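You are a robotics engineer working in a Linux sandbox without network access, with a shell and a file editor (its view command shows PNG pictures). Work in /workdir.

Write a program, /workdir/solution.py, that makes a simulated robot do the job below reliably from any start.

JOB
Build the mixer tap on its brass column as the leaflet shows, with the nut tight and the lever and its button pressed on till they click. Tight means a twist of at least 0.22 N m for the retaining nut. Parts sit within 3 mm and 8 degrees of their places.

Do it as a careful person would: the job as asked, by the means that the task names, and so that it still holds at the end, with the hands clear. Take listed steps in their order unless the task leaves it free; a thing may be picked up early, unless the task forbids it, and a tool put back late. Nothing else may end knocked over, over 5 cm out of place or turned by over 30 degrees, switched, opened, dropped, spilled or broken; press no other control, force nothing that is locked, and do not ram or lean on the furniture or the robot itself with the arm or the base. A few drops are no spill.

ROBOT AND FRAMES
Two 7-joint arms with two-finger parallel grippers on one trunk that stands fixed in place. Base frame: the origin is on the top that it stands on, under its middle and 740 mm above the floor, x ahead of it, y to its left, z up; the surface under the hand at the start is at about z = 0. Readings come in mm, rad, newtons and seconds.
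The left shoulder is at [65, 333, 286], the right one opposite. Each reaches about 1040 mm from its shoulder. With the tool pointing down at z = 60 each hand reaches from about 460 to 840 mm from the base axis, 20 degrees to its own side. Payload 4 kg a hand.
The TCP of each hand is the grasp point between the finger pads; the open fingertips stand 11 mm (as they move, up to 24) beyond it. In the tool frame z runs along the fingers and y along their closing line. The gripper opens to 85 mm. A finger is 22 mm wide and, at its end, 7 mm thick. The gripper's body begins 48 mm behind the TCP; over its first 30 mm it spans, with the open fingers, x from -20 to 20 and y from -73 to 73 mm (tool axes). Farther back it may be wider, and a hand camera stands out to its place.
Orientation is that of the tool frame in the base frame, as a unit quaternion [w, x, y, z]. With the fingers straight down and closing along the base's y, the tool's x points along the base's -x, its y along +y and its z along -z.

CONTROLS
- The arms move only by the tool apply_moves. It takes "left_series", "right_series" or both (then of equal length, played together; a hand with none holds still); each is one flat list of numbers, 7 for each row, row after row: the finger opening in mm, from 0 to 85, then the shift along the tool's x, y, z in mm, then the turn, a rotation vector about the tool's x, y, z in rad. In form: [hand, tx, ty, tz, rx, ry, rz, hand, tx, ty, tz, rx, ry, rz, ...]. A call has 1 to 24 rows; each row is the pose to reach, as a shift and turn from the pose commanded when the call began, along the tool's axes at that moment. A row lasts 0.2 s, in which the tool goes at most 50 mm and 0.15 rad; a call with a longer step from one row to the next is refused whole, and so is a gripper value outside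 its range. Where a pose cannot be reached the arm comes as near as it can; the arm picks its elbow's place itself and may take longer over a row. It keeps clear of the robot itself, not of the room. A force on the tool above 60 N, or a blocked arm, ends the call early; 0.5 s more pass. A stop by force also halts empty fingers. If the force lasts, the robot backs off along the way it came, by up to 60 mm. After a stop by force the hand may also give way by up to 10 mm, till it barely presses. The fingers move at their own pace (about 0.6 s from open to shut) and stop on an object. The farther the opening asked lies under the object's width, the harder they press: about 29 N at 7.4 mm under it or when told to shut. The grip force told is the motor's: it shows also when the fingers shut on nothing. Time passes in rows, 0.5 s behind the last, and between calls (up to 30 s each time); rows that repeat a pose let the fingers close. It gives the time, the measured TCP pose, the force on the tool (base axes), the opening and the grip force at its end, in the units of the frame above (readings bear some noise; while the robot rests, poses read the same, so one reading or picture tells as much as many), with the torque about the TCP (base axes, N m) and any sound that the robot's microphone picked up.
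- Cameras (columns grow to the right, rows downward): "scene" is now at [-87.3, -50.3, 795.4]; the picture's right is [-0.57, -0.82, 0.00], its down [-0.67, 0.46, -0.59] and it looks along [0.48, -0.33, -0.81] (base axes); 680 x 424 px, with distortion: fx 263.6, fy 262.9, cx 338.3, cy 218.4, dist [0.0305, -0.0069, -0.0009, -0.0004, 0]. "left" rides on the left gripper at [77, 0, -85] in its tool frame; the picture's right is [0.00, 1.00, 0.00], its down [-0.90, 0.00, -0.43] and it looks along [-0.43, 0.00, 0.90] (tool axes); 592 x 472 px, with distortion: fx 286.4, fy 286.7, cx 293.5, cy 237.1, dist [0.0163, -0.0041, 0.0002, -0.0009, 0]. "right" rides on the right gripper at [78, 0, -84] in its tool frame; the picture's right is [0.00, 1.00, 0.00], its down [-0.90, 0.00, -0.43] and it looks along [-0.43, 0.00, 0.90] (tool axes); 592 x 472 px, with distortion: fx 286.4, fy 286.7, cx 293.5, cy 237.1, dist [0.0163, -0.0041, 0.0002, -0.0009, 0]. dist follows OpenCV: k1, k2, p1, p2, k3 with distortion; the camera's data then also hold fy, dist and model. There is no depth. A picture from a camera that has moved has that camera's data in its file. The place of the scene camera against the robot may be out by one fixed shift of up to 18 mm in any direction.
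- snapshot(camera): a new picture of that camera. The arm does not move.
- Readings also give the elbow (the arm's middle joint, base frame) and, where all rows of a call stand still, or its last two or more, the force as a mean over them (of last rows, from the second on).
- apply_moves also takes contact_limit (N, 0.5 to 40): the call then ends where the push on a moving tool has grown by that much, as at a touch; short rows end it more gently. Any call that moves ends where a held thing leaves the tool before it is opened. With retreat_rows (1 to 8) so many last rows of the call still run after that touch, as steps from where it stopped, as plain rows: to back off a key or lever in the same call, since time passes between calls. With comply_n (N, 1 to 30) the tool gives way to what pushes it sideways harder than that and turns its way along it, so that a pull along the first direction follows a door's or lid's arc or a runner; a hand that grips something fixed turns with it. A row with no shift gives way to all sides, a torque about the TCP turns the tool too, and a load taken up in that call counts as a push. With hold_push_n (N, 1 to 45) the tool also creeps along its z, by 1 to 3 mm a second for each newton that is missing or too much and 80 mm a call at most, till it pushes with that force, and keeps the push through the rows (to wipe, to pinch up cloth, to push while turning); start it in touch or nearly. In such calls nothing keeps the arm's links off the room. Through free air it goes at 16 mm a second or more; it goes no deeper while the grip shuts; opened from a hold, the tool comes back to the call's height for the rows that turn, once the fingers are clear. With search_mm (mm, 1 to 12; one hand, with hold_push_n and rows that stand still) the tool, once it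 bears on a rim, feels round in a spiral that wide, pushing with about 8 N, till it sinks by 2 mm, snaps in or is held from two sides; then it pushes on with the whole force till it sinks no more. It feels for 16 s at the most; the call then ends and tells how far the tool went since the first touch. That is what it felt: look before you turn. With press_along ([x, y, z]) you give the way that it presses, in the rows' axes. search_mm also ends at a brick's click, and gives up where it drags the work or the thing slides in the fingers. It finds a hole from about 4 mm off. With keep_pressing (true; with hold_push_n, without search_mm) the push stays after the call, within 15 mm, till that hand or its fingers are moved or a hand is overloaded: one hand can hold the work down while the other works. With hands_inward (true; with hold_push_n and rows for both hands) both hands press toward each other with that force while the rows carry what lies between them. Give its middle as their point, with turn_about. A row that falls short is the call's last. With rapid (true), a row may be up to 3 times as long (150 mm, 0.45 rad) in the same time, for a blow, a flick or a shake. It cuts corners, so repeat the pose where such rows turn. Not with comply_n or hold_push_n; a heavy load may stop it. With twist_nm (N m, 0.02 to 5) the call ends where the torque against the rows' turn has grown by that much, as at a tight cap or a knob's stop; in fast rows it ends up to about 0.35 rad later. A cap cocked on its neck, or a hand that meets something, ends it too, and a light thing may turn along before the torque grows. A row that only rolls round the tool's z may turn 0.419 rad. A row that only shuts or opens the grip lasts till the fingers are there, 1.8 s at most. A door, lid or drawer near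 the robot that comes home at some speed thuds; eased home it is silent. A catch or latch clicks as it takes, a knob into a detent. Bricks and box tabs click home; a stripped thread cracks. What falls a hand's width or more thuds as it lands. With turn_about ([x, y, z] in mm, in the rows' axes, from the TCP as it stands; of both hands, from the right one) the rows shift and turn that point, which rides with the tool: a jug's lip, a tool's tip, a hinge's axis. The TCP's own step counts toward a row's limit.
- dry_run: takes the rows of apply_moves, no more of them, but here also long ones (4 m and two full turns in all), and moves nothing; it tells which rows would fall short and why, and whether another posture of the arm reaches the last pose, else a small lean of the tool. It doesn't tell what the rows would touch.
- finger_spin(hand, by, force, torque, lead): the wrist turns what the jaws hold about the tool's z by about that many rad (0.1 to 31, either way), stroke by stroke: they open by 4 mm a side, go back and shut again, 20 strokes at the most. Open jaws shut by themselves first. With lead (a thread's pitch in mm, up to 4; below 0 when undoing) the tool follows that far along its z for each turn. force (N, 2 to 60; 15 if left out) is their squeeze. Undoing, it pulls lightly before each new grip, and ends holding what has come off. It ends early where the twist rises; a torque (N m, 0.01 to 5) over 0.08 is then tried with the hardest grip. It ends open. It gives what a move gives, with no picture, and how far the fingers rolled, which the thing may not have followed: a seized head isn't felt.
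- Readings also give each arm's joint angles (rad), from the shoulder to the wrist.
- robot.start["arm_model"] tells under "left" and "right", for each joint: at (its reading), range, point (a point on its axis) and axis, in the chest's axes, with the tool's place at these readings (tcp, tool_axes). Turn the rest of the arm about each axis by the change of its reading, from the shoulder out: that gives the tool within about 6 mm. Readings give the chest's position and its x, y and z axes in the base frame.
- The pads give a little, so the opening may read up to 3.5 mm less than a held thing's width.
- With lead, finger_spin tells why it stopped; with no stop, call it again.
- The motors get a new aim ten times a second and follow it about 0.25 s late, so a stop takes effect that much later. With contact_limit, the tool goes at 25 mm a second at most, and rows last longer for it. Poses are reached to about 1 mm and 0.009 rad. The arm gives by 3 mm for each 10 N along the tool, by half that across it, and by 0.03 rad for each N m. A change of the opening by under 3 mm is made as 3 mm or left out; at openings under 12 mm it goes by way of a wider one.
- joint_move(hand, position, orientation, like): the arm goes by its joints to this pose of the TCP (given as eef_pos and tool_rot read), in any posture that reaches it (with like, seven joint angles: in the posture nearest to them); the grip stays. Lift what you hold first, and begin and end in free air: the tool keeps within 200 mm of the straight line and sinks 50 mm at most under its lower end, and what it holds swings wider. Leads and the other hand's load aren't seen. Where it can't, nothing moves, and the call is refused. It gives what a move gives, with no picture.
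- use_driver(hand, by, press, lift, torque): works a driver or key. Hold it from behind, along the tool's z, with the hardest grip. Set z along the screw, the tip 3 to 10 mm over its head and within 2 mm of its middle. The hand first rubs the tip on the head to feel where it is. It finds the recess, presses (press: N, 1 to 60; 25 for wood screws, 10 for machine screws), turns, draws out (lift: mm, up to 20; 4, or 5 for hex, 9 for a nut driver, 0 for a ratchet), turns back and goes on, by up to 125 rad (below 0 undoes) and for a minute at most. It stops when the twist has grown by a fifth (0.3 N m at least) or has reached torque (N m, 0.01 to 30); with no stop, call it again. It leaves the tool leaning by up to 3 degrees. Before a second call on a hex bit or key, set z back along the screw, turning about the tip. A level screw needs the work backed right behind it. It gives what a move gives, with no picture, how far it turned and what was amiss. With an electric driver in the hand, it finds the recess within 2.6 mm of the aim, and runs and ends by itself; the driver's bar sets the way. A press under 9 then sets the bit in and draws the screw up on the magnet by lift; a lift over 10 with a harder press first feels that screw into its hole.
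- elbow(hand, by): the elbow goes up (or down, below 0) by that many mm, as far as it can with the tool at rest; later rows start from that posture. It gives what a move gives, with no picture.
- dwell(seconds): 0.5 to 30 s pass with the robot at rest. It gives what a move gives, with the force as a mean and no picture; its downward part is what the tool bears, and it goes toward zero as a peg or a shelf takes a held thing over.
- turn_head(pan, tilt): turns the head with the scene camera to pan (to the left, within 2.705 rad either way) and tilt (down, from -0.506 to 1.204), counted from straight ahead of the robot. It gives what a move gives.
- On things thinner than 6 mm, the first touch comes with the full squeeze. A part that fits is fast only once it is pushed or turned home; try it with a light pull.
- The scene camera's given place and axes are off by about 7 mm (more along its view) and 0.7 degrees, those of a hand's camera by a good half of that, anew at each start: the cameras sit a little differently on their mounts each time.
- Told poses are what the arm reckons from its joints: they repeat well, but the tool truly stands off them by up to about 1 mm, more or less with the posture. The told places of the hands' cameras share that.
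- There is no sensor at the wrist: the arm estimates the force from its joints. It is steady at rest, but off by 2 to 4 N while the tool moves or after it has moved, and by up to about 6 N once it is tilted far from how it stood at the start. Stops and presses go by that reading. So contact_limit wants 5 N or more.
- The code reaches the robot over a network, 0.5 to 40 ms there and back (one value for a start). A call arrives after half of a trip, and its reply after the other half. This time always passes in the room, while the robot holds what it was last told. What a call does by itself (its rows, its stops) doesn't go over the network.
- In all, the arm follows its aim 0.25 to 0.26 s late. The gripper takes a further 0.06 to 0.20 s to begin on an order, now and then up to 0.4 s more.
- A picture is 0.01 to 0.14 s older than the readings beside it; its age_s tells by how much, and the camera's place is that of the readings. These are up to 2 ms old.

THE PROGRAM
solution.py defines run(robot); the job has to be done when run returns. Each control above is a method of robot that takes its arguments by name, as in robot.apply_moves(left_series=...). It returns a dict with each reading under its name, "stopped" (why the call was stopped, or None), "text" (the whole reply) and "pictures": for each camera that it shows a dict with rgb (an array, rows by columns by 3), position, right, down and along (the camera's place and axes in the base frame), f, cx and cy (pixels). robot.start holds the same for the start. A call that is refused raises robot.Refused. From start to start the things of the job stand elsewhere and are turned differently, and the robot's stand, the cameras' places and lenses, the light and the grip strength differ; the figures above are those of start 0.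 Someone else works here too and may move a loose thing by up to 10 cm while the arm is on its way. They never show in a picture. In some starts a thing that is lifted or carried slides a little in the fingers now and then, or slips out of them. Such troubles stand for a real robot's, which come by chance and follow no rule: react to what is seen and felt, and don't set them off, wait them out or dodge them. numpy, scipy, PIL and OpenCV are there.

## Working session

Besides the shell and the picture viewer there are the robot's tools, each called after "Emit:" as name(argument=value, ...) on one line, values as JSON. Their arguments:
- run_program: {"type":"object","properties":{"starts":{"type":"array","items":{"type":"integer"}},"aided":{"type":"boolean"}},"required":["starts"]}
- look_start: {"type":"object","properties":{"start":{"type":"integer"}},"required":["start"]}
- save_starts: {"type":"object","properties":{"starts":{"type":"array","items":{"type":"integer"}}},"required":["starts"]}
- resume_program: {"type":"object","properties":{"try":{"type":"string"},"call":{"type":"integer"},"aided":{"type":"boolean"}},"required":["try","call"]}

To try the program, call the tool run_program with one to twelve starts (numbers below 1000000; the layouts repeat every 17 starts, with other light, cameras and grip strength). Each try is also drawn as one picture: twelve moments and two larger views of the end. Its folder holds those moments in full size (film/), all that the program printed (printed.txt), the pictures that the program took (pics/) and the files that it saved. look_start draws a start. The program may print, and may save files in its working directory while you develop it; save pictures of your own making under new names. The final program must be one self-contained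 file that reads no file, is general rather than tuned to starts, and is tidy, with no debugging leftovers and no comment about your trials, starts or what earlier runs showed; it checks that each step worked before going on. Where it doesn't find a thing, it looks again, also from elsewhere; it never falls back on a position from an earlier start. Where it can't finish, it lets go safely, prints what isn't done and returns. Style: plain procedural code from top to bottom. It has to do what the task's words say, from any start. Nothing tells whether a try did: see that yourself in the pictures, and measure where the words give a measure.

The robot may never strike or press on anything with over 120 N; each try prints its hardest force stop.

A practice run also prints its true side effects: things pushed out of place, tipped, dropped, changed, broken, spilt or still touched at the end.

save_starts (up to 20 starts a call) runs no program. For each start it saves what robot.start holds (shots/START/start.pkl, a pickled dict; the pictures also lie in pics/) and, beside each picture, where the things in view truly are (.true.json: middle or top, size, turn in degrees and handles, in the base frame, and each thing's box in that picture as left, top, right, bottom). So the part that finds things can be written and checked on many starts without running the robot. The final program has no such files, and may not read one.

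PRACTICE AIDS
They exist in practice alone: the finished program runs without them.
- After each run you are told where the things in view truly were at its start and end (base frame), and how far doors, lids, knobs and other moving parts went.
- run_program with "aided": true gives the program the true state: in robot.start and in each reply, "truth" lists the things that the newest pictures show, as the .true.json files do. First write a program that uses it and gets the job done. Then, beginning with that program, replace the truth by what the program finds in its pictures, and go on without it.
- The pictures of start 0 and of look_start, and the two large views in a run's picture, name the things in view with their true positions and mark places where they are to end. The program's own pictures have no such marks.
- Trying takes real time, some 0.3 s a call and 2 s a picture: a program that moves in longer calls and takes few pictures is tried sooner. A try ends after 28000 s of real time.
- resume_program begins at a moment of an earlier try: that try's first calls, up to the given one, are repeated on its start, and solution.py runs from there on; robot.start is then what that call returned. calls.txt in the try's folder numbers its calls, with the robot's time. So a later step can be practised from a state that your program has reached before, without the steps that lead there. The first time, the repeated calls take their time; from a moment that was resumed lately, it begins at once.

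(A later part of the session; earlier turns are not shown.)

```bash
cd /workdir && cat src/h_room.py src/i_find.py
```

```text
# ---------------------------------------------------------------- keeping clear of things
# A block is a rounded box: middle, axes, half sizes and radius. The hand and what it holds are a set of balls.

LOOSE_TOP = 100.0               # nothing that lies about on the bench is taller
LEAFLET_LEAN = 0.49


def bar(start, end, radius):
    along = np.subtract(end, start)
    axes = turn(bearing(along) * UP) @ turn([0, -np.arctan2(along[2], np.hypot(*along[:2])), 0])
    return np.add(start, end) / 2, axes, np.array([np.linalg.norm(along) / 2, 0, 0]), radius


def leaflet_block(foot, yaw, half_width):
    axes = turn(yaw * UP) @ turn([0, LEAFLET_LEAN, 0])
    return foot + axes @ [40, 0, 150], axes, np.array([40, half_width, 150]), 0.0


def blocks(with_tap=True):
    """The robot's own posts, the walls, the plate and the leaflet, and the tap as far as it is built."""
    found = [bar(shoulder(hand) * [1, 1, 0], shoulder(hand), 52) for hand in HANDS] + [bar([0, 0, 0], [0, 0, 750], 48)]
    if "plate" in state:
        middle, front = state["plate"], state["front"]
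        found += [(middle, front, np.array([59, 78, PLATE_TOP]), 0.0), state["leaflet"],
                  (middle + front @ [-850, 0, 0], front, np.array([500, 2000, 2000]), 0.0),
                  (middle + front @ [0, 1080, 0], front, np.array([2000, 500, 2000]), 0.0)]
        if "spout" in state["built"]:
            found += [bar(middle + front @ [40, 0, 65], middle + front @ [156, 0, 108], 11),
                      bar(middle + front @ [160, 0, 80], middle + front @ [160.1, 0, 104], 12)]
        if with_tap:
            found.append((middle, front, np.array([12, 12, state["top"] - 10]), 16.0))
            if "lever" in state["built"]:
                found.append(bar(middle + front @ [20, 0, 160], middle + front @ [90, 0, 168], 10))
    return found


def gaps(points, with_tap=True):
    """How far each point is from the nearest block."""
    least = np.full(points.shape[:-1], 999.0)
    for middle, axes, half, radius in blocks(with_tap):
        beyond = np.abs((points - middle) @ axes) - half
        gap = np.linalg.norm(np.maximum(beyond, 0), axis=-1) + np.minimum(beyond.max(axis=-1), 0)
        least = np.minimum(least, gap - radius)
    return least


def hand_balls(opening):
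    """Middles (tool frame) and radii."""
    gap, tip = opening / 2, fingertip(opening)
    finger = [(x, gap + y, tip - z, radius) for x in (-7, 7) for y, z, radius in ((3.5, 4, 4), (4, 16, 5), (6, 30, 6))]
    finger += [(0, gap + 12, tip - 50, 14), (0, gap / 2 + 32, -55, 20), (72, 25, -105, 22)]
    body = [(0, 0, -110, 42), (0, 0, -170, 48), (0, 0, -240, 50), (0, 0, -310, 55)]
    return np.array([(x, side * y, z, radius) for x, y, z, radius in finger for side in (-1, 1)] + body)


def part_balls(name, frame):
    """Middles and radii for a part in this pose."""
    radius, height = PARTS[name]["radius"], PARTS[name]["height"]
    small = min(radius, height / 2)
    balls = [(*((radius - small) * heading(angle)[:2]), z, small)
             for angle in np.arange(8) * np.pi / 4 for z in (small, height - small)]
    if name == "spout":
        balls += [(x, 0, 10 + 0.38 * x, 11) for x in range(40, 161, 12)] + [(160, 0, 42, 12)]
    if name == "lever":
        balls += [(x, 0, 16 + 0.15 * x, 8) for x in range(26, 91, 8)]
    balls = np.array(balls)
    return np.column_stack([balls_at(balls, [frame])[0], balls[:, 3]])


def balls_at(balls, poses):
    """Where the balls' middles are at each of these poses."""
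    return np.array([position + balls[:, :3] @ axes.T for position, axes in poses])


def clearance(balls, poses, with_tap=True):
    return float((gaps(balls_at(balls, poses), with_tap) - balls[:, 3]).min())


def travel(hand, position, axes, opening=None):
    """Goes to a pose over all that is in the way; by the joints where the tool's own way is not open."""
    end = (np.asarray(position, float), axes)
    other = HANDS[hand == "left"]
    if not state["parked"][other]:
        park(other)
    state["parked"][hand] = False
    balls = hand_balls(max(state["opening"][hand], opening or 0))
    if state["held"] and state["held"]["hand"] == hand:
        balls = np.vstack([balls, part_balls(state["held"]["name"], state["held"]["pose"])])
    start, poses = pose(hand), None
    for height in range(110, 400, 15):
        over = [(place + UP * max(height - place[2], 0), tool) for place, tool in (start, end)]
        across = over[:1] + swing(hand, *over)
        if (balls_at(balls, across)[..., 2] - balls[:, 3]).min() > LOOSE_TOP:
            if clearance(balls, across) > min(12, clearance(balls, [over[0]]) - 1, clearance(balls, [over[1]]) - 1, 400 - height):
                poses = line(start, over[0]) + across[1:] + line(over[1], end)
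                break
    if poses is None or not in_reach(hand, poses):
        over = [(place + UP * max(350 - place[2], 0), tool) for place, tool in (start, end)]
        dbg('joint move', hand, np.round(end[0])) #DBG
        if not in_reach(hand, line(start, over[0])):
            over[0] = (start[0] + UP * max(230 - start[0][2], 0), start[1])
        go(hand, line(start, over[0]))
        reposture(hand, *(over[1] if posture(hand, *over[1]) is not None else (end[0] + UP * max(250 - end[0][2], 0), axes)))
        poses = line(pose(hand), end)
        if not in_reach(hand, poses):
            raise Trouble("the %s arm cannot come down at %s" % (hand, np.round(end[0])))
    go(hand, poses, opening)


def go(hand, poses, opening=None):
    stop = follow(hand, poses, opening)
    if stop:
        raise Trouble("the %s arm was stopped on its way: %s" % (hand, stop))


def park(hand):
    """Lifts the hand clear of everything, in front of its shoulder, with the elbow up."""
    state["parked"] = dict.fromkeys(HANDS, True)
    tool = (shoulder(hand) * [1, 1, 0] + [330, 0, 330], down(0))
    travel(hand, *tool, None if state["held"] else 85)
    if abs(joints(hand)[2]) > 0.8:
        dbg('untwist', hand, np.round(joints(hand), 1)) #DBG
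        reposture(hand, *tool)
    state["parked"][hand] = True


def strain(hand, position, axes):
    """A cost for awkward poses: an arm that is long, folded or upright, a wrist rolled far, a reach across or back."""
    reach = position - WRIST * axes[:, 2] - shoulder(hand)
    span, roll = np.linalg.norm(reach), abs(wrap(bearing(axes[:, 0]) - bearing(reach)))
    if not 256 < span < 712:
        return np.inf
    upper_arm = np.arccos(reach[2] / span) - np.arccos((UPPER_ARM ** 2 + span ** 2 - FOREARM ** 2) / (2 * UPPER_ARM * span))
    across = position[1] * (1 if hand == "right" else -1)
    return (max(span - 560, 0) / 80 + max(285 - span, 0) / 30 + 15 * max(0.1 - upper_arm, 0) + 0.15 * roll
            + 4 * max(roll - 2.3, 0) + max(across, 0) / 150 + 5 * max(abs(bearing(reach)) - 1.45, 0))


# ---------------------------------------------------------------- looking round

def in_the_open(eye, points):
    """Which points the eye sees past the robot's posts, the plate, the tap and the leaflet."""
    parts = np.linspace(0.03, 1, 24).reshape((-1,) + (1,) * points.ndim)
    return gaps(points + parts * (eye - points)).min(axis=0) > 0


def good_for_looking(hand, tool):
    balls = hand_balls(85)
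    return (strain(hand, *tool) < 6 and (balls_at(balls, [tool])[..., 2] - balls[:, 3]).min() > LOOSE_TOP
            and clearance(balls, [tool]) > 20 and posture(hand, *tool) is not None)


def vantages(target, distance, slant):
    """Hands and poses from which a camera sees the target from about this far and this slant, the best first."""
    options = []
    for hand, yaw, lean, row, far in product(state["column"], np.arange(16) * np.pi / 8, (-0.5, -0.3, -0.12, 0, 0.2, 0.45),
                                             (-0.46, -0.33, -0.1), (1, 1.3)):
        axes = down(yaw, lean)
        ray = axes @ turn([0, -CAMERA_TILT - np.arctan(row), 0]) @ UP
        eye = target - ray * distance * far
        tool = (eye - axes @ CAMERA_PLACE, axes)
        cost = (6 * abs(np.arccos(-ray[2]) - slant) + 0.5 * abs(lean) + 4 * (far - 1) + abs(row + 0.33) + strain(hand, *tool)
                + 0.1 * np.linalg.norm(rotvec(pose(hand)[1].T @ axes)) + 0.3 * state["parked"][hand])
        options.append((cost, hand, tool, eye))
    return ((hand, tool) for _, hand, tool, eye in sorted(options, key=lambda option: option[0])
            if good_for_looking(hand, tool) and in_the_open(eye, target + 25 * UP))


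def look_from(hand, tool):
    """A picture from this pose, or None if the arm cannot get there."""
    try:
        if abs(joints(hand)[2]) > 1.3:
            park(hand)
        travel(hand, *tool, 85)
    except Trouble as trouble:
        print("Looking from elsewhere, since %s." % trouble)
        return None
    return look(hand)


def look_at(target, distance, slant=0.0):
    """A picture of the target from a hand's camera, or None if no arm can give one."""
    for hand, tool in islice(vantages(target, distance, slant), 5):
        view = look_from(hand, tool)
        if view:
            return view
    return None


def bench_area():
    return (-80, state["plate"][0] + 240), (state["plate"][1] - 580, state["plate"][1] + 600)


def survey(height):
    """Takes new pictures with the hands at this height, till all of the bench has been seen from well above."""
    points = ground(*bench_area(), 30, 10).reshape(-1, 3)
    points = points[gaps(points) > 15]
    options = []
    for hand, azimuth, radius, roll, lean in product(state["column"], np.linspace(-1.4, 1.4, 9), (220, 320, 420),
                                                     (-2.1, -1, 0, 1, 2.1), (-0.3, 0, 0.3)):
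        tool = (shoulder(hand) * [1, 1, 0] + radius * heading(azimuth) + height * UP, down(azimuth + roll, lean))
        if strain(hand, *tool) < 1.5 and good_for_looking(hand, tool):
            eye = tool[0] + tool[1] @ CAMERA_PLACE
            up, aside, along = ((points - eye) @ tool[1] @ turn([0, -CAMERA_TILT, 0])).T
            framed = (np.abs(aside) < along - 50) & (up < 0.8 * along - 50) & (up > 50 - 0.15 * along)
            steep = np.clip(2.2 - 1.6 * np.linalg.norm((points - eye)[:, :2], axis=1) / eye[2], 0, 1)
            options.append((hand, azimuth, tool, framed * steep * in_the_open(eye, points)))
    seen, chosen = np.zeros(len(points)), []
    while options:
        best = max(options, key=lambda option: np.maximum(option[3] - seen, 0).sum())
        if np.maximum(best[3] - seen, 0).sum() < 8:
            break
        seen = np.maximum(seen, best[3])
        chosen.append(best)
    views = [look_from(hand, tool) for hand, _, tool, _ in sorted(chosen, key=lambda option: option[:2])]
    state["views"], state["doubts"] = [view for view in views if view], []


def bare(view):
    """Per pixel, 0 or 1: whether it shows the bench itself."""
    if "bare" not in view:
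        red, blue = colours(view)[..., 1], colours(view)[..., 2]
        mask = (red > -0.2) & (red < 0.09) & (blue > -0.35) & (blue < 0.12)
        view["bare"] = cv2.erode(cv2.medianBlur(mask.astype(np.uint8), 3), np.ones((3, 3), np.uint8)).astype(np.float32)
    return view["bare"]


def seen_empty(views, points):
    """Which points some view sees the bench through."""
    return np.any([in_sight(view, points) & (sample(bare(view), project(view, points)) > 0.5) for view in views], axis=0)


def find_leaflet(views):
    """The block of the leaflet that stands behind the plate."""
    best = (-np.inf, None)
    local = ground((30, 280), (-420, 420), 4, 0)
    for yaw in bearing(-state["front"][:, 0]) + np.arange(-0.2, 0.21, 0.025):
        points = state["plate"] + local @ turn(yaw * UP).T
        filled = 1 - seen_empty(views, points).astype(np.float32)
        wide, short = cv2.blur(filled, (105, 5)), cv2.blur(filled, (9, 5))
        score = shifted(wide, 12, 0, 4) - shifted(wide, -12, 0, 4)
        score -= (shifted(short, 12, 235, 4) + shifted(short, 12, -235, 4)) / 4
        score[:7], score[-6:], score[:, :65], score[:, -65:] = -1, -1, -1, -1
        if score.max() > best[0]:
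            best = (score.max(), leaflet_block(points[np.unravel_index(score.argmax(), score.shape)], yaw, 215))
    return best[1]


def clutter(views, middle, own=None):
    """A function that tells how far balls near this place are from whatever lies there; own balls do not count."""
    levels = np.arange(3, LOOSE_TOP, 7)
    points = ground((middle[0] - 150, middle[0] + 150), (middle[1] - 150, middle[1] + 150), 3, 0)
    others = np.ones(points.shape[:2], bool)
    for ball in [] if own is None else own:
        others &= np.linalg.norm(points[..., :2] - ball[:2], axis=-1) > ball[3] + 4
    filled = np.array([others & ~seen_empty(views, points + level * UP) for level in levels])
    filled = np.logical_or.accumulate(filled[::-1])[::-1]
    room = 3 * np.minimum([cv2.distanceTransform(1 - layer.astype(np.uint8), cv2.DIST_L2, 5) for layer in filled], 99)
    state['dbg_filled'] = filled #DBG

    def gap(middles, radii):
        cell = np.clip(np.round((middles[..., :2] - points[0, 0, :2]) / 3).astype(int), 0, 99)
        level = np.round((middles[..., 2] - 0.7 * radii - 6) / 7).astype(int)
        found = room[np.clip(level, 0, len(levels) - 1), cell[..., 0], cell[..., 1]] - radii
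        return np.where(level < len(levels), np.minimum(found, 99), 99)

    return gap


# ---------------------------------------------------------------- finding a part

def faces(name):
    """The round faces by which a part shows on the bench, each with the ways in which it may then lie."""
    if name != "spout":
        return [(PARTS[name]["face"], [(np.zeros(3), np.eye(3))])]
    tipped = turn([0, SPOUT_TIP, 0])
    sides = [turn([0, 0, -0.34 * side]) @ turn([side * 1.36, 0, 0]) for side in (1, -1)]
    return [((22.7, 27.3, 48), [(UP * z - tipped @ (42 * UP), tipped) for z in (47, 52)]),
            ((0, 21, 36), [(UP * 29 - axes @ (21 * UP), axes) for axes in sides])]


def pointing(name, view, position, axes):
    """How well the view shows the part's tube, handle or lug where this pose has it."""
    if name == "cartridge":
        points = np.array([[radius * heading(angle) + 19 * UP for angle in (-0.05, 0.05, -0.36, 0.36)]
                           for radius in (19.5, 20.5, 21.5, 22.5)])
        red = sample(shades(view)[..., 0], project(view, position + points @ axes.T))
        return float(2 * np.log((red[:, :2].mean(axis=1) + 0.2) / (red[:, 2:].max(axis=1) + 0.2)).max())
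    inside = np.linspace(*(TUBE if name == "spout" else HANDLE), 12)
    across = axes.T @ unit(np.cross(UP, axes @ (inside[-1] - inside[0])))
    values = []
    for points in (inside, np.vstack([inside + 18 * across, inside - 18 * across])):
        points = position + points @ axes.T
        values.append(sample(likeness(view, GREY), project(view, points))[in_sight(view, points)])
    if len(values[0]) < 6 or not len(values[1]):
        return 0.0
    return float((values[0].mean() + np.percentile(values[0], 15)) / 2 - values[1].mean())


def measure(name, views, position, axes, freedom, reaches=(6, 4, 2), frame=np.eye(3)):
    """Fits a part's pose; freedom is how far it may shift and turn along the frame's axes. Adds the share met."""
    def placed(numbers, view):
        return position + frame @ numbers[:3], turn(frame @ numbers[3:]) @ axes, None

    numbers, met = fit(views, lambda eye: outline_of(name, eye), placed, np.zeros(6), reaches, freedom)
    return (*placed(numbers, None)[:2], met)


def lying_freedom(name):
    if name == "spout":
        return [30, 30, 2, 0.02, 0.02, 0.3]
    return [30, 30, 0.1, 1e-4, 1e-4, 0.3 if name in KEYED else 1e-4]


def sightings(name, view, x_range, y_range):
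    """Score, position and axes for each place in this view that looks like the part."""
    found = []
    for face, lies in faces(name):
        for score, place in spot(view, PARTS[name]["tint"], face, x_range, y_range):
            if gaps(place + (PLATE_TOP + 12) * UP) < 8 or not in_the_open(camera_pose(view)[0], place + 45 * UP):
                continue
            poses = [(place + shift, axes) for shift, axes in lies]
            if name == "cartridge":
                place = measure(name, [view], *poses[0], lying_freedom(name), (5, 3))[0]
            if name in KEYED:
                poses = [(place + turn(yaw * UP) @ shift, turn(yaw * UP) @ axes)
                         for shift, axes in lies for yaw in np.arange(120) * np.pi / 60]
                marks = [pointing(name, view, *each) for each in poses]
                state['dbg_marks']=marks #DBG
                score, poses = np.sqrt(score * max(max(marks), 0.05)), [poses[int(np.argmax(marks))]]
            position, axes, met = measure(name, [view], *poses[0], lying_freedom(name), (5, 3, 2))
            found.append((score * met, position, axes))
    return sorted(found, key=lambda each: -each[0])


def leads(name):
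    """Where the pictures so far show the part, the likeliest first, but for places that have been ruled out."""
    found = []
    for view in state["views"]:
        if name not in view:
            view[name] = sightings(name, view, *bench_area())
        found += [each for each in view[name] if each[0] > 0.1 and not ruled_out(name, each[1])]
    return sorted(found, key=lambda each: -each[0])


def doubt(name, position, weight=1.0):
    """Notes that the part does not seem to lie here; doubts that add up to 1 rule the place out."""
    state["doubts"].append((name, position, weight))


def ruled_out(name, position):
    return sum(weight for other, place, weight in state["doubts"]
               if other == name and np.hypot(*(position - place)[:2]) < 22) >= 1


def inspect(name, position, axes):
    """Looks straight down at a place. Gives the pose of the part that lies there and the view, or None."""
    for _ in range(3):
        target = position + axes @ [45, 0, 0] if name == "spout" else position
        view = look_at(target * [1, 1, 0], 310 if name == "spout" else 210)
        if view is None:
            return None
        tag('inspect', name) #DBG
        state["views"].append(view)
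        found = sightings(name, view, *[(middle - 160, middle + 160) for middle in position[:2]])
        found = [each for each in found if each[0] > (0.15 if name == "spout" else 0.25) and not ruled_out(name, each[1])]
        dbg(' inspect', name, np.round(position), [f'{s:.2f} {np.round(p[:2])}' for s, p, _ in found]) #DBG
        if not found:
            return None
        _, place, axes = max(found, key=lambda each: each[0] - np.linalg.norm(each[1] - position) / 400)
        if np.hypot(*(place - position)[:2]) < 20:
            return (place, axes), view
        position = place
    return None


def locate(name):
    """The pose of a loose part and a view of it; the bench is looked over anew if need be."""
    last = state.pop("last seen", None)
    found = last and inspect(name, *last)
    if found:
        return found
    for height in (300, None):
        for _ in range(5):
            known = leads(name)
            if not known:
                break
            found = inspect(name, *known[0][1:])
            if found:
                return found
            doubt(name, known[0][1])
        if height:
            survey(height)
    raise Trouble("the %s was not found" % name)


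def footness(views, position):
    """Above zero for the tall, shiny foot ring and below it for a flat, matt glide ring."""
    rims = np.vstack([circle(22.6, 9.3, DARKER), circle(28, 9.3, LIGHTER)])
    middle, _ = fit(views, lambda eye: rims, lambda numbers, view: (numbers, np.eye(3), None), position, (6, 3, 2))
    toward = bearing(camera_pose(views[-1])[0] - middle)
    wall = [middle - 22.6 * heading(toward + angle) + 5.3 * UP for angle in np.linspace(-0.7, 0.7, 15)]
    redness = np.median(sample(colours(views[-1]), project(views[-1], wall))[:, 1])
    shine = sample(colours(views[0]), project(views[0], middle + circle(25.3, 9.3, LIGHTER)[:, :3]))[:, 0].std()
    dbg(' footness', round(middle[2] + 9.3, 2), round(redness, 3), round(shine, 3)) #DBG
    return float(np.clip([(middle[2] - 0.35) / 1.0, (0.015 - redness) / 0.05, (shine - 0.1) / 0.05], -1.5, 1.5).sum())
```

```bash
cd /workdir && cat src/j_grasp.py src/k_handle.py
```

```text
# ---------------------------------------------------------------- choosing a grip

HOVER = 75.0                    # how far from its grip the hand stops to look again


def grips(name):
    """Tool poses in the part's frame that hold it well, each with a cost."""
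    width, low = PARTS[name]["grip"]
    found = []
    if name == "spout":
        along = unit(TUBE[1] - TUBE[0])
        for far, roll, lean, yaw in product((20, 35, 50, 65), np.arange(-0.8, 0.81, 0.2), (-0.2, 0, 0.2, 0.4, 0.6), (np.pi, 0)):
            axes = turn(along * roll) @ turn([0, -lean, 0]) @ down(yaw)
            position = TUBE[0] + along * far - axes[:, 2] * (fingertip(width) - 13)
            found.append((abs(far - 25) / 25 + 4 * (yaw == 0), (position, axes)))
        return found
    yaws = {"cartridge": np.arange(4) * np.pi / 2,
            "lever": np.add.outer([0, np.pi], np.arange(-0.5, 0.6, 0.25)).ravel()}.get(name, np.arange(24) * np.pi / 12)
    for yaw, lean in product(yaws, np.arange(-0.8, 0.81, 0.1)):
        axes, aside = down(yaw, lean), np.clip(15 * lean, -6, 6)
        tips = UP * (low + (11 - abs(aside)) * abs(np.sin(lean))) - axes[:, 0] * aside
        found.append((abs(np.sin(yaw)) * (name == "lever"), (tips - axes[:, 2] * fingertip(width), axes)))
    return found


def approach_opening(name):
    return PARTS[name]["grip"][0] + 16.0


def way_cost(hand, way, balls, with_tap):
    """What it costs for the tool to come along these poses, from the last to the first: in strain, tilt and nearness."""
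    cost = strain(hand, *way[0]) + 0.5 * min(strain(hand, *way[-1]), 20) + 4 * np.arccos(np.clip(-way[0][1][2, 2], -1, 1))
    if not np.isfinite(cost) or (balls_at(balls, way[:1])[0, :, 2] - balls[:, 3]).min() < 0:
        return np.inf
    room = clearance(balls, way, with_tap)
    return cost + max(14 - room, 0) / 3 if room > 1 else np.inf


def can_follow(hand, way):
    angles = [posture(hand, *tool) for tool in (way[0], way[-1])]
    return all(each is not None and abs(each[6]) < 2.9 for each in angles)


def choose_grip(name, lying, goals, rise):
    """The cheapest hand, grip and goal, or None. The part is to come down to one of its goals from rise over it."""
    gap = clutter(state["views"], lying[0], part_balls(name, lying))
    balls = hand_balls(approach_opening(name))
    options = []
    for hand, (cost, grip) in product(goals, grips(name)):
        way = [backed(compose(lying, grip), distance) for distance in (0, 20, 45, HOVER)]
        way += [raised(way[-1], height) for height in (30, 70)]
        cost += way_cost(hand, way, balls, True)
        if np.isfinite(cost):
            room = gap(balls_at(balls, way), balls[:, 3]).min(axis=0)
            cost += np.clip(8 - room, 0, 20).sum() / 25 + np.clip(8 - room.min(), 0, 12) / 3
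            cost += max(8 - clearance(part_balls(name, inverse(grip)), way[1:]), 0)
            cost += sum(6 for other, tool in state["bad grips"] if other == hand and alike(tool, way[0]))
            options.append((cost, hand, grip, way))
    best = (np.inf, None)
    for cost, hand, grip, way in sorted(options, key=lambda option: option[0]):
        if cost > best[0]:
            break
        ways = [([raised(compose(goal, grip), part * rise) for part in (0, 0.3, 1)], goal) for goal in goals[hand]]
        ends = [(cost + way_cost(hand, end, balls, False), end, goal) for end, goal in ways]
        for total, end, goal in sorted(ends, key=lambda each: each[0])[:3]:
            if total < best[0] and can_follow(hand, way) and can_follow(hand, end):
                best = (total, (hand, grip, goal))
    state['dbg_cost'] = best[0] #DBG
    return best[1]


def alike(one, other):
    return np.linalg.norm(one[0] - other[0]) < 12 and np.linalg.norm(rotvec(one[1].T @ other[1])) < 0.45


def seats(name, height):
    """For each hand, the poses that the part may have on the column."""
    yaws = [0] if name in KEYED else np.arange(16) * np.pi / 8
    return {hand: [(column + height * UP, turn(yaw * UP) @ state["front"]) for yaw in yaws]
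            for hand, column in state["column"].items()}


def free_places(name):
    """For each hand, poses in which the part can stand on a bare piece of the bench, handy for the next grip."""
    points = ground((150, 480), (state["plate"][1] - 480, state["plate"][1] + 480), 10, 4)
    bare_bench = seen_empty(state["views"], points) & (gaps(points + 70 * UP) > 30) & (gaps(points) > 5)
    room = 10 * cv2.distanceTransform(np.pad(bare_bench, 1).astype(np.uint8), cv2.DIST_L2, 5)[1:-1, 1:-1]
    tipped = turn([0, SPOUT_TIP, 0]) if name == "spout" else np.eye(3)
    shift = UP * 5.5 * (name == "spout")
    places = {}
    for hand in state["column"]:
        options = []
        for place, yaw in product(points[::3, ::3][room[::3, ::3] > 35], np.arange(12) * np.pi / 6):
            goal = (place * [1, 1, 0] + shift, turn(yaw * UP) @ tipped)
            balls = part_balls(name, goal)
            cells = np.clip(np.round((balls[:, :2] - points[0, 0, :2]) / 10).astype(int), 0, np.array(room.shape) - 1)
            spare = (room[cells[:, 0], cells[:, 1]] - balls[:, 3]).min()
            toward = shoulder(hand) - place
            awry = abs(wrap(yaw - bearing(toward))) * (name in KEYED)
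            if spare > 12 and awry < 2.1:
                options.append((abs(np.hypot(*toward[:2]) - 340) / 40 + max(50 - spare, 0) / 10, yaw, goal))
        options.sort(key=lambda option: option[0])
        yaws = [option[1] for option in options]
        places[hand] = [options[yaws.index(yaw)][2] for yaw in set(yaws)]
    return places


# ---------------------------------------------------------------- handling a part
# A hold is the part's pose in the tool's frame.

def slid(name, hold, numbers):
    """A hold after the part has slid sideways and along itself, tipped between the pads and spun about itself."""
    side = unit(np.cross([0, 1, 0], hold[1][:, 2]))
    shift = numbers[0] * side + numbers[1] * np.cross(side, [0, 1, 0])
    pivot, axis = (TUBE[0], unit(TUBE[1] - TUBE[0])) if name == "spout" else (np.zeros(3), UP)
    spin, tip = turn(numbers[3] * axis), turn([0, numbers[2], 0])
    pads = UP * (fingertip(PARTS[name]["grip"][0]) - 6)
    return compose((pads + shift - tip @ pads, tip), compose(hold, (pivot - spin @ pivot, spin)))


def fit_hold(name, view, hold, guess, freedom, reaches=(6, 4, 2)):
    """How the part has slid from this hold, and the share of its edges that were met."""
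    def placed(numbers, _):
        return (*compose(view["tool"], slid(name, hold, numbers)), None)

    freedom = np.array(freedom, float) * [1, 1, 1, 1 if name in ("spout", "lever") else 1e-3]
    return fit([view], lambda eye: outline_of(name, eye), placed, guess, reaches, freedom)


def check_hold():
    """Looks at the part in the fingers and corrects the hold if it has slid."""
    held = state["held"]
    name, view = held["name"], look(held["hand"])
    tag('held', name) #DBG
    numbers, met = fit_hold(name, view, held["first"], held["look"], LOOSE_HOLD)
    change = numbers - held["bias"]
    dbg(' held', np.round(change, 2), round(met, 2), 'of', round(held['met'], 2), 'w', state["reply"][held["hand"] + "_width"]) #DBG
    if name == "spout" and np.linalg.norm(change / [2, 5, 0.05, 0.05]) > 1:
        held["pose"], held["look"] = slid(name, held["first"], change), numbers
    truth_hold() #DBG


LOOSE_HOLD = (8, 8, 0.3, 0.3)


def come_to(name, hand, grip, lying, view):
    """Brings the open fingers round the part, looking once more on the way. Gives the part's pose."""
    travel(hand, *backed(compose(lying, grip), HOVER), approach_opening(name))
    hover = look(hand)
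    tag('hover', name) #DBG
    state["views"].append(hover)
    position, axes, met = measure(name, [hover], *lying, lying_freedom(name))
    dbg(' hover', np.round(position - lying[0], 1), round(met, 2)) #DBG
    if met < 0.3 or np.linalg.norm(position - lying[0]) > 6:
        doubt(name, lying[0], 0.5)
        raise Trouble("the %s is no longer where it was" % name)
    if name in ("foot ring", "glide ring") and (footness([view, hover], position) > 0) != (name == "foot ring"):
        doubt(name, state.pop("last seen")[0])
        raise Trouble("that ring is not the %s" % name)
    lying = measure(name, [view, hover], position, axes, lying_freedom(name), (3, 2))[:2]
    truth_lying(name, lying) #DBG
    tool = compose(lying, grip)
    stop = follow(hand, line(pose(hand), backed(tool, 45)) + line(backed(tool, 45), tool, 4), contact_limit=7)
    if stop and np.linalg.norm(pose(hand)[0] - tool[0]) > (5 if name == "spout" else 2):
        state["bad grips"].append((hand, tool))
        raise Trouble("a finger met something beside the %s" % name)
    if not stop:
        settle(hand, *tool)
    return lying


def take(name, hand, grip, lying):
    """Shuts the fingers on the part and lifts it."""
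    tool = pose(hand)
    width = set_opening(hand, 0)
    view = look(hand)
    tag('shut', name) #DBG
    hold = inverse(grip)
    hold = (hold[0] - tool[1].T @ (tool[0] - compose(lying, grip)[0]) * [1, 0, 1], hold[1])
    numbers, met = fit_hold(name, view, hold, np.zeros(4), (5, 3, 0.05, 0.1) if name == "spout" else (5, 0.05, 0.001, 0.1))
    dbg(' shut', width, np.round(numbers, 2), round(met, 2)) #DBG
    if abs(width - PARTS[name]["grip"][0]) > 4:
        set_opening(hand, approach_opening(name))
        state["bad grips"].append((hand, tool))
        raise Trouble("the fingers did not close on the %s as they should" % name)
    if name == "spout":
        hold = slid(name, hold, numbers)
    bias, met = fit_hold(name, view, hold, np.zeros(4), LOOSE_HOLD, (3, 2))
    dbg(' bias', np.round(bias, 2), round(met, 2)) #DBG
    state["held"] = {"hand": hand, "name": name, "pose": hold, "first": hold, "bias": bias, "look": bias, "met": met}
    truth_hold() #DBG
    doubt(name, lying[0])
    go(hand, line(tool, backed(tool, 20), 7) + line(backed(tool, 20), backed(tool, HOVER), 20))


def pick_up(name, goals, rise):
    """Finds the part and takes it so that it can go to one of the goals. Gives that goal."""
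    for _ in range(3):
        lying, view = locate(name)
        state["last seen"] = lying
        choice = choose_grip(name, lying, goals, rise)
        direct = choice is not None
        choice = choice or choose_grip(name, lying, free_places(name), 100)
        if choice is None:
            doubt(name, state.pop("last seen")[0])
            raise Trouble("no hand can take the %s where it lies" % name)
        hand, grip, goal = choice
        dbg(' plan', hand, direct, round(state['dbg_cost'], 1), 'tilt', round(float(np.arccos(min(1, -compose(lying, grip)[1][2, 2]))), 2), np.round(grip[0])) #DBG
        take(name, hand, grip, come_to(name, hand, grip, lying, view))
        if direct:
            return goal
        set_down(goal)
    raise Trouble("the %s cannot be taken the right way round" % name)


def holding_at(goal, height=0.0):
    """The tool's pose with the held part this high over a goal."""
    return compose(raised(goal, height), inverse(state["held"]["pose"]))


def height_over(goal):
    return compose(pose(state["held"]["hand"]), state["held"]["pose"])[0][2] - goal[0][2]


def lower(goal, height, step=2.5):
    """Lowers the held part to this height over a goal. Gives whether it met something on the way."""
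    hand = state["held"]["hand"]
    stop = follow(hand, line(holding_at(goal, height_over(goal)), holding_at(goal, height), step), contact_limit=10)
    if stop and "left the tool" in stop:
        raise Trouble("the %s slipped out" % state["held"]["name"])
    return bool(stop)


def let_go(height):
    """Opens the fingers and lifts their tips to this height."""
    hand, name = state["held"]["hand"], state["held"]["name"]
    set_opening(hand, approach_opening(name) - 3)
    state["held"] = None
    rise(hand, height)


def rise(hand, height):
    tool = pose(hand)
    climb = height + fingertip(state["opening"][hand]) + 8 - tool[0][2]
    if climb > 0:
        go(hand, line(tool, raised(tool, min(climb, 15)), 8) + line(raised(tool, min(climb, 15)), raised(tool, climb), 25))


def set_down(goal):
    """Stands the held part on the bench."""
    hand, name = state["held"]["hand"], state["held"]["name"]
    travel(hand, *holding_at(goal, 70))
    check_hold()
    go(hand, line(pose(hand), holding_at(goal, 25)))
    lower(goal, -12)
    state["last seen"] = compose(pose(hand), state["held"]["pose"])
    state["doubts"] = [each for each in state["doubts"] if np.linalg.norm(each[1] - goal[0]) > 60]
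    let_go(LOOSE_TOP)
```

```bash
cd /workdir && cat src/l_build.py src/m_start.py src/z_dev.py dev.py mk.sh show.py ed.py; ls runs
```

```text
# ---------------------------------------------------------------- building the tap

# The leaflet's steps: the part, the height of the tap when its turn comes, and the height of its underside when it is on.
STEPS = (("foot ring", 98, 20), ("glide ring", 98, 32), ("spout", 98, 40), ("glide ring", 98, 82), ("cartridge", 98, 82),
         ("nut", 152, 95.5), ("limiter ring", 152, 121), ("dome", 152, 90), ("lever", 152, 137.4), ("button", 164.4, 160))
DEEPEST = 53.0                  # a ring that is let go here slides down by itself; deeper, the knuckles meet the column


def put_on(name, seat):
    """Takes the part and lowers it onto the tap."""
    slides = seat < DEEPEST and name != "spout"
    depth = DEEPEST if slides else seat
    entry = state["top"] - depth
    goal = pick_up(name, seats(name, depth), entry + 14)
    hand = state["held"]["hand"]
    travel(hand, *holding_at(goal, entry + 14))
    for attempt in range(3):
        check_hold()
        settle(hand, *holding_at(goal, entry + 5))
        touched = lower(goal, 0 if slides else -8)
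        dbg(' lowered', touched, round(height_over(goal), 1)) #DBG
        if height_over(goal) > SLACK:
            call("apply_moves", **series(hand, pose(hand), [pose(hand)] * 3, 0), hold_push_n=10, search_mm=4,
                 press_along=[float(v) for v in -pose(hand)[1][2]])
            dbg(' searched', round(height_over(goal), 1), str(state['reply']['stopped'])[30:]) #DBG
        if abs(height_over(goal)) <= SLACK:
            let_go(max(state["top"], seat + PARTS[name]["height"]) + 12)
            return
        go(hand, line(pose(hand), raised(pose(hand), entry + 14 - height_over(goal)), 6))
    raise Trouble("the %s does not go on" % name)


SLACK = 4.0


def over_tap(height, opening):
    """The handiest hand, and its upright pose with the fingertips at this height on the column's axis."""
    options = [(strain(hand, column + UP * 200, down(yaw)) + 0.5 * state["parked"][hand], hand, column, down(yaw))
               for hand, column in state["column"].items() for yaw in bearing(state["front"][:, 0]) + np.arange(8) * np.pi / 4]
    _, hand, column, axes = min(options, key=lambda option: option[0])
    return hand, (column + UP * (height + fingertip(opening)), axes)


def tighten():
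    """Screws the nut down till it is tight."""
    hand, tool = over_tap(103.5, 51)
    travel(hand, *raised(tool, 65), 66)
    if follow(hand, line(pose(hand), tool, 4), contact_limit=8):
        raise Trouble("the fingers did not get round the nut")
    settle(hand, *tool)
    stops = 0
    for _ in range(6):
        reply = call("finger_spin", hand=hand, by=12.0, force=20, torque=0.33, lead=0 if stops else 1.5)
        dbg(' spin', reply['stopped'], reply.get('fingers rolled'), reply.get('strokes'), round(pose(hand)[0][2] - tool[0][2], 1), reply['text'][:0]) #DBG
        stops = stops + 1 if reply["stopped"] and "torque" in reply["stopped"] else 0
        if stops == 2:
            break
    state["opening"][hand] = 66
    set_opening(hand, 66)
    rise(hand, state["top"] + 12)
    if stops < 2:
        raise Trouble("the nut did not get tight")


def press_home(name, top, force, clicks):
    """Presses on the part with shut fingertips till it has clicked."""
    hand, tool = over_tap(top, 0)
    for push in (force, force + 10):
        if state["clicks"] > clicks:
            return
        travel(hand, *raised(tool, 25), 0)
        set_opening(hand, 0)
        follow(hand, line(pose(hand), raised(tool, -8), 2.5), contact_limit=6)
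        dbg(' touch', round(pose(hand)[0][2] - tool[0][2], 1), state['clicks']) #DBG
        call("apply_moves", **series(hand, pose(hand), [pose(hand)] * 12, 0), hold_push_n=push)
        dbg(' pressed', round(pose(hand)[0][2] - tool[0][2], 1), state['clicks']) #DBG
        rise(hand, top + 20)
    if state["clicks"] == clicks:
        raise Trouble("the %s did not click" % name)


def recover():
    """After a trouble: notes a lost part, stands a held one on the bench, and lifts the hands."""
    held = state["held"]
    if held and abs(state["reply"][held["hand"] + "_width"] - PARTS[held["name"]]["grip"][0]) > 4:
        state["held"] = None
    for hand in HANDS:
        if not state["parked"][hand]:
            tool = pose(hand)
            if tool[0][2] < 100 and not state["held"]:
                move(hand, *backed(tool, HOVER), step=15)
            rise(hand, state["top"] + 12)
    if state["held"]:
        hand, grip = held["hand"], inverse(held["pose"])
        balls = hand_balls(approach_opening(held["name"]))
        goals = free_places(held["name"])[hand]
        set_down(min(goals, key=lambda goal: way_cost(hand, [raised(compose(goal, grip), z) for z in (2, 40, 100)], balls, True)))


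def do_step(name, top, seat):
    state.update({"top": top, "bad grips": []})
    state.pop("last seen", None)
    clicks = state["clicks"]
    for tries_left in range(4, -1, -1):
        try:
            put_on(name, seat)
            break
        except Trouble as trouble:
            if not tries_left or 'not found' in str(trouble) or 'go on' in str(trouble):
                raise
            print("Trying again, since %s." % trouble)
            recover()
    state["built"].append(name)
    state["top"] = max(top, seat + PARTS[name]["height"])
    if name == "nut":
        tighten()
    if name == "lever":
        press_home(name, 165.5, 26, clicks)
    if name == "button":
        press_home(name, 175, 14, clicks)


# ---------------------------------------------------------------- getting ready

def find_plate():
    """Finds the plate in the first pictures or, failing that, in new ones."""
    views = [as_view(camera, picture) for camera, picture in state["reply"]["pictures"].items()]
    score, middle, yaw = max((spot_plate(view) for view in views), key=lambda each: each[0])
    dbg('plate', round(score, 2), middle) #DBG
    for pan, tilt in product((0, -0.7, 0.7), (0.95, 0.7)):
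        if score > 2.3:
            break
        for hand in HANDS:
            park(hand)
        call("turn_head", pan=pan, tilt=tilt)
        score, middle, yaw = max((spot_plate(look(camera)) for camera in ("scene",) + HANDS), key=lambda each: each[0])
    if score <= 2.3:
        raise Trouble("the plate with the column was not found")
    state["plate"], state["front"] = middle * [1, 1, 0], turn((yaw + np.pi) * UP)
    state["leaflet"] = leaflet_block(state["plate"] + 65 * heading(yaw), yaw, 260)


def calibrate(hand):
    """Looks at the plate from all round, to learn the column's place and how this hand's camera sits."""
    middle, yaw = state["plate"], bearing(-state["front"][:, 0])
    azimuth = bearing(middle - shoulder(hand))
    poses = [(middle + 200 * UP, down(azimuth + roll)) for roll in (-2.4, -0.8, 0.8, 2.4)]
    poses += [(middle + height * UP - back * heading(yaw), down(yaw, lean))
              for height, lean, back in ((135, 0, 0), (150, 0.45, 30), (150, -0.3, 60))]
    views = []
    for tool in poses:
        if can_follow(hand, [tool]):
            travel(hand, *tool, 85)
            call("dwell", seconds=0.5)
            views.append(look(hand))
            tag('cal') #DBG
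    spots = [spot_plate(view) for view in views[:4]]
    column, yaw, mount, met = fit_plate(views, np.mean([each[1] for each in spots], axis=0), max(spots, key=lambda each: each[0])[2])
    dbg('cal', hand, len(views), np.round(column, 1), round(met, 2), np.round(mount[:3], 1)) #DBG
    if met < 0.6:
        raise Trouble("the %s camera does not show the plate's marks" % hand)
    state["mount"][hand], state["column"][hand] = mount, column
    state["plate"], state["front"] = column, turn((yaw + np.pi) * UP)
    return views


def get_ready(robot):
    state.update(robot=robot, reply=robot.start, model=robot.start["arm_model"], chest=np.array(robot.start["chest position"]),
                 opening=dict.fromkeys(HANDS, 85.0), mount=dict.fromkeys(HANDS + ("scene",), np.zeros(6)), column={},
                 parked=dict.fromkeys(HANDS, False), built=[], top=STEPS[0][1], held=None, clicks=0)
    find_plate()
    for hand in HANDS:
        park(hand)
    views = []
    for hand in HANDS:
        if np.hypot(*(state["plate"] - shoulder(hand))[:2]) < 620:
            views += calibrate(hand)
    state["leaflet"] = find_leaflet(views)
    survey(320)
    state["leaflet"] = find_leaflet(views + state["views"])


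import pickle,time
LOG=[]; CALLS=[0]
RENAME={'spout':'swivel spout','cartridge':'mixer cartridge','nut':'retaining nut','dome':'cover dome','lever':'tap lever','button':'cover button'}
def dbg(*a): print(*a)
def note(v): v['tag']=''; v['truth']=state['reply'].get('truth'); v['call']=CALLS[0]; LOG.append(v)
def tag(*a):
    LOG[-1]['tag']=' '.join(a[::-1])
    if state['held']: LOG[-1]['held']=dict(state['held'])
def trace(name,r):
    CALLS[0]+=1
    if r.get('stopped') and name!='finger_spin' and 'changed by as much' not in r['stopped']: print('  STOP',CALLS[0],name,r['stopped'][:90])
    if r.get('heard'): print('  HEARD',CALLS[0],r['heard'])
    for h in HANDS:
        if h+'_joint angles' in r: state['q3']=max(state.get('q3',0),abs(r[h+'_joint angles'][2]))
def true_pose(t):
    n=t['name']; c=np.array(t['centre'],float); A=turn(np.radians(t['yaw']-90)*UP)
    if n=='swivel spout': A=A@turn([0,np.radians(t['tilt']),0]); return c-A@[73,0,39.5],A
    c[2]=t['foot_top_z'][0]
    if n=='tap lever': c=c-37*A[:,0]
    if n=='mixer cartridge': c=c-2*A[:,0]
    return c,A
def truth_lying(name,ly,label='lying'):
    ts=[t for t in state['reply'].get('truth') or [] if t['name']==RENAME.get(name,name)]
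    if not ts: return
    t=min(ts,key=lambda t:np.linalg.norm(true_pose(t)[0]-ly[0])); p,A=true_pose(t)
    print('  T',label,np.round(ly[0]-p,1),'tilt',round(float(np.degrees(np.arccos(min(1,ly[1][2,2]))))),t['tilt'],('yaw %.0f'%np.degrees(wrap(bearing(ly[1][:,0])-bearing(A[:,0]))) if name in KEYED else ''))
def truth_hold(): h=state['held']; truth_lying(h['name'],compose(pose(h['hand']),h['pose']),'hold')
def save():
    log=[{k:(cv2.imencode('.png',x)[1] if k=='rgb' else x) for k,x in v.items() if k in('camera','rgb','told','lens','dist','tool','width','tag','truth','call','held')} for v in LOG]
    pickle.dump(dict(log=log,**{k:state.get(k) for k in('mount','column','front','model','chest','plate','leaflet')}),open('data.pkl','wb'))
def run(robot):
    np.set_printoptions(precision=2,suppress=True); t0=time.time()
    try:
        get_ready(robot)
        for step in STEPS:
            print('==',step[0],'call',CALLS[0],'t',state['reply']['t'],'q3',state['q3']); state['q3']=0
            do_step(*step)
        print('DONE')
    except Trouble as e:
        print('FAILED',e)
    except Exception:
        import traceback; print('CRASH',traceback.format_exc()[-900:])
    finally:
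        save()
    try:
        if not state['held']:
            for hand in HANDS: park(hand)
    except Trouble as e: print('FAILED park',e)
    print('calls',CALLS[0],'pics',len(LOG),'q3',state['q3'],'t',state['reply']['t'],'real',round(time.time()-t0))
    print('\n'*2100+'.')
import pickle,json,glob,time,sys
for f in sorted(glob.glob('/workdir/src/[a-s]_*.py')): exec(compile(open(f).read(),f,'exec'))
from mont import mont
np.set_printoptions(precision=2,suppress=True,linewidth=200)
def fresh():
    state.update(mount={c:np.zeros(6) for c in ('left','right','scene')})
fresh()
def load(f):
    d=pickle.load(open(f,'rb'))
    for v in d['log']: v['rgb']=cv2.imdecode(v['rgb'],1)
    state.update(model=d['model'],chest=d['chest'])
    return d
def bgr(v): return np.ascontiguousarray(v['rgb'][:,:,::-1])

RUNS=sorted(glob.glob('/workdir/runs/00[89]_*/data.pkl'),key=lambda f:int(f.split('start')[1].split('/')[0]))
def draw(v,pts,size=400,margin=20,extra=None,box=None):
    px=project(v,pts); 
    if box is None:
        c=(px.max(0)+px.min(0))/2; r=(px.max(0)-px.min(0)).max()/2+margin
    else: c,r=box
    k=size/(2*r); M=np.array([[k,0,size/2-k*c[0]],[0,k,size/2-k*c[1]]])
    im=cv2.warpAffine(np.clip(shades(v)[:,:,2::-1]*[100,120,100],0,255).astype(np.uint8),M,(size,size),flags=cv2.INTER_CUBIC)
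    for p in px@M[:,:2].T+M[:,2]: cv2.circle(im,(int(p[0]*8),int(p[1]*8)),8,(255,0,255),-1,cv2.LINE_AA,3)
    if extra is not None:
        for p in extra@M[:,:2].T+M[:,2]: cv2.circle(im,(int(p[0]*8),int(p[1]*8)),8,(0,255,255),-1,cv2.LINE_AA,3)
    return im
from scipy.optimize import least_squares
def geofit(views,outline,placed,guess,reaches,prior):
    """outline(x,eye)->(rows,visible); everything may depend on x"""
    x=np.array(guess,float); guess=x.copy(); prior=np.array(prior,float)
    for reach in reaches:
        E=[]
        for v in views:
            p,A,m=placed(x,v); eye=A.T@(camera_pose(v,m)[0]-p)
            rows,vis=outline(x,eye); vis=vis&in_sight(v,p+rows[:,:3]@A.T)
            if not vis.any(): continue
            r=rows[vis]; px=project(v,p+r[:,:3]@A.T,m); n=left_of(px,project(v,p+(r[:,:3]+0.1*r[:,3:6])@A.T,m))
            o,s=find_edges(v,px,n,r[:,6:],reach); E.append((v,eye,vis,px+n*o[:,None],n,np.clip((s-0.04)/0.12,0,1)))
        def res(x):
            out=[]
            for v,eye,vis,f,n,w in E:
                p,A,m=placed(x,v); r=outline(x,eye)[0][vis]
                out.append(w*np.sum((project(v,p+r[:,:3]@A.T,m)-f)*n,1))
            return np.concatenate(out+[(x-guess)/prior*0.3])
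        s=least_squares(res,x,loss='cauchy',f_scale=max(0.4,reach/4),x_scale=prior,max_nfev=12); x=s.x
    r=s.fun[:-len(x)]
    return x,float(np.median(np.abs(r))),E

import os
CAL=pickle.load(open('/workdir/cal.pkl','rb'))
_cache={}
def layout(i):
    if i not in _cache: _cache[i]=load(RUNS[i])
    d=_cache[i]; fresh(); state.pop('bench',None); state.update(model=d['model'],chest=d['chest'])
    state['column']={}
    for h,(c,yaw,m) in CAL[i].items(): state['mount'][h]=m; state['column'][h]=c; state['front']=turn((yaw+np.pi)*UP); state['plate']=c
    state.update(built=[],top=98,held=None,parked={h:True for h in HANDS},leaflet=leaflet_block(state['plate']+[65,0,0],0,260))
    for v in d['log']: 
        if v['tag'] in('cal','survey'): colours(v)
    return d
def seen_truth(d,v,name):
    ts=[t for t in (v['truth'] or []) if t['name']==name] or d['truth'][name]
    return min(ts,key=lambda t:np.linalg.norm(project(v,np.array(t['centre']))-[293,190]))
def crop(v,c,r,size=300,gain=1):
    px=project(v,np.array(c,float)); k=size/(2*r*286/np.linalg.norm(camera_pose(v)[0]-c)); M=np.array([[k,0,size/2-k*px[0]],[0,k,size/2-k*px[1]]])
    return cv2.warpAffine(np.clip(shades(v)[:,:,2::-1]*[100,120,100]*gain,0,255).astype(np.uint8),M,(size,size),flags=cv2.INTER_CUBIC)
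def true_pose(t):
    n=t['name']; c=np.array(t['centre'],float); A=turn(np.radians(t['yaw']-90)*UP)
    if n=='swivel spout': A=A@turn([0,np.radians(t['tilt']),0]); return c-A@[73,0,39.5],A
    c[2]=t['foot_top_z'][0]
    if n=='tap lever': c=c-37*A[:,0]
    if n=='mixer cartridge': c=c-2*A[:,0]
    return c,A
NAMES={'foot ring': 'foot ring', 'glide ring': 'glide ring', 'swivel spout': 'spout', 'mixer cartridge': 'cartridge', 'retaining nut': 'nut', 'limiter ring': 'limiter ring', 'cover dome': 'dome', 'tap lever': 'lever', 'cover button': 'button'}

def dbg(*a): print(*a)
def trace(*a): pass
def note(*a): pass
def tag(*a): pass
def run_data(r):
    f=glob.glob(f'/workdir/runs/{r}*/data.pkl')[0]; d=load(f); state.pop('bench',None)
    state.update({k:d[k] for k in('mount','column','front','plate','leaflet')}); state.update(built=[],top=98,held=None,parked={h:True for h in HANDS},doubts=[])
    for v in d['log']:
        if v['tag'] in('cal',''): colours(v)
    return d
#!/bin/bash
# usage: mk.sh main [layout]
cd /workdir
cat src/[a-s]_*.py src/$1.py > solution.py
if [ -n "$2" ]; then python3 - <<P
import pickle,glob
R=sorted(glob.glob('/workdir/runs/00[89]_*/data.pkl'),key=lambda f:int(f.split('start')[1].split('/')[0]))
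t=pickle.load(open(R[$2],'rb'))['truth']
s=open('solution.py').read().replace('__TRUE__',repr(t)); open('solution.py','w').write(s)
P
fi
python3 -c "import ast;ast.parse(open('/workdir/solution.py').read())"
exec(open('dev.py').read())
# usage: show.py run cols size [substring ...]
d=load(glob.glob(f'runs/{sys.argv[1]}*/data.pkl')[0]); ims=[]
for i,v in enumerate(d['log']):
    if len(sys.argv)>4 and not any((s.isdigit() and int(s)==i) or (not s.isdigit() and s in v['tag']) for s in sys.argv[4:]): continue
    im=bgr(v); cv2.putText(im,f"{i} {v['tag']}",(5,22),0,0.8,(0,255,255),2); ims.append(im)
mont(ims,'v/a.png',int(sys.argv[2]),int(sys.argv[3]))
def sub(f,a,b,n=1):
    f='/workdir/src/'+f if '/' not in f else f
    s=open(f).read(); assert a in s,(f,a); assert n==0 or s.count(a)==n,(f,a,s.count(a)); open(f,'w').write(s.replace(a,b))
def between(f,a,b,new):
    f='/workdir/src/'+f
    s=open(f).read(); i=s.index(a); j=s.index(b,i+1) if b else len(s); open(f,'w').write(s[:i]+new+s[j:])
002_start4
003_start4
004_start4
006_start4
007_start0
007_start1
008_start17
008_start18
008_start19
008_start20
008_start21
008_start22
008_start23
008_start24
009_start25
009_start26
009_start27
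009_start28
009_start29
009_start30
009_start31
009_start32
009_start33
010_start4
011_start12
012_start12
013_start12
014_start12
015_start12
016_start12
017_start12
018_start12
019_start12
020_start12
021_start12
022_start12
023_start12
023_start16
023_start4
023_start5
023_start7
023_start9
024_start12
024_start5
```

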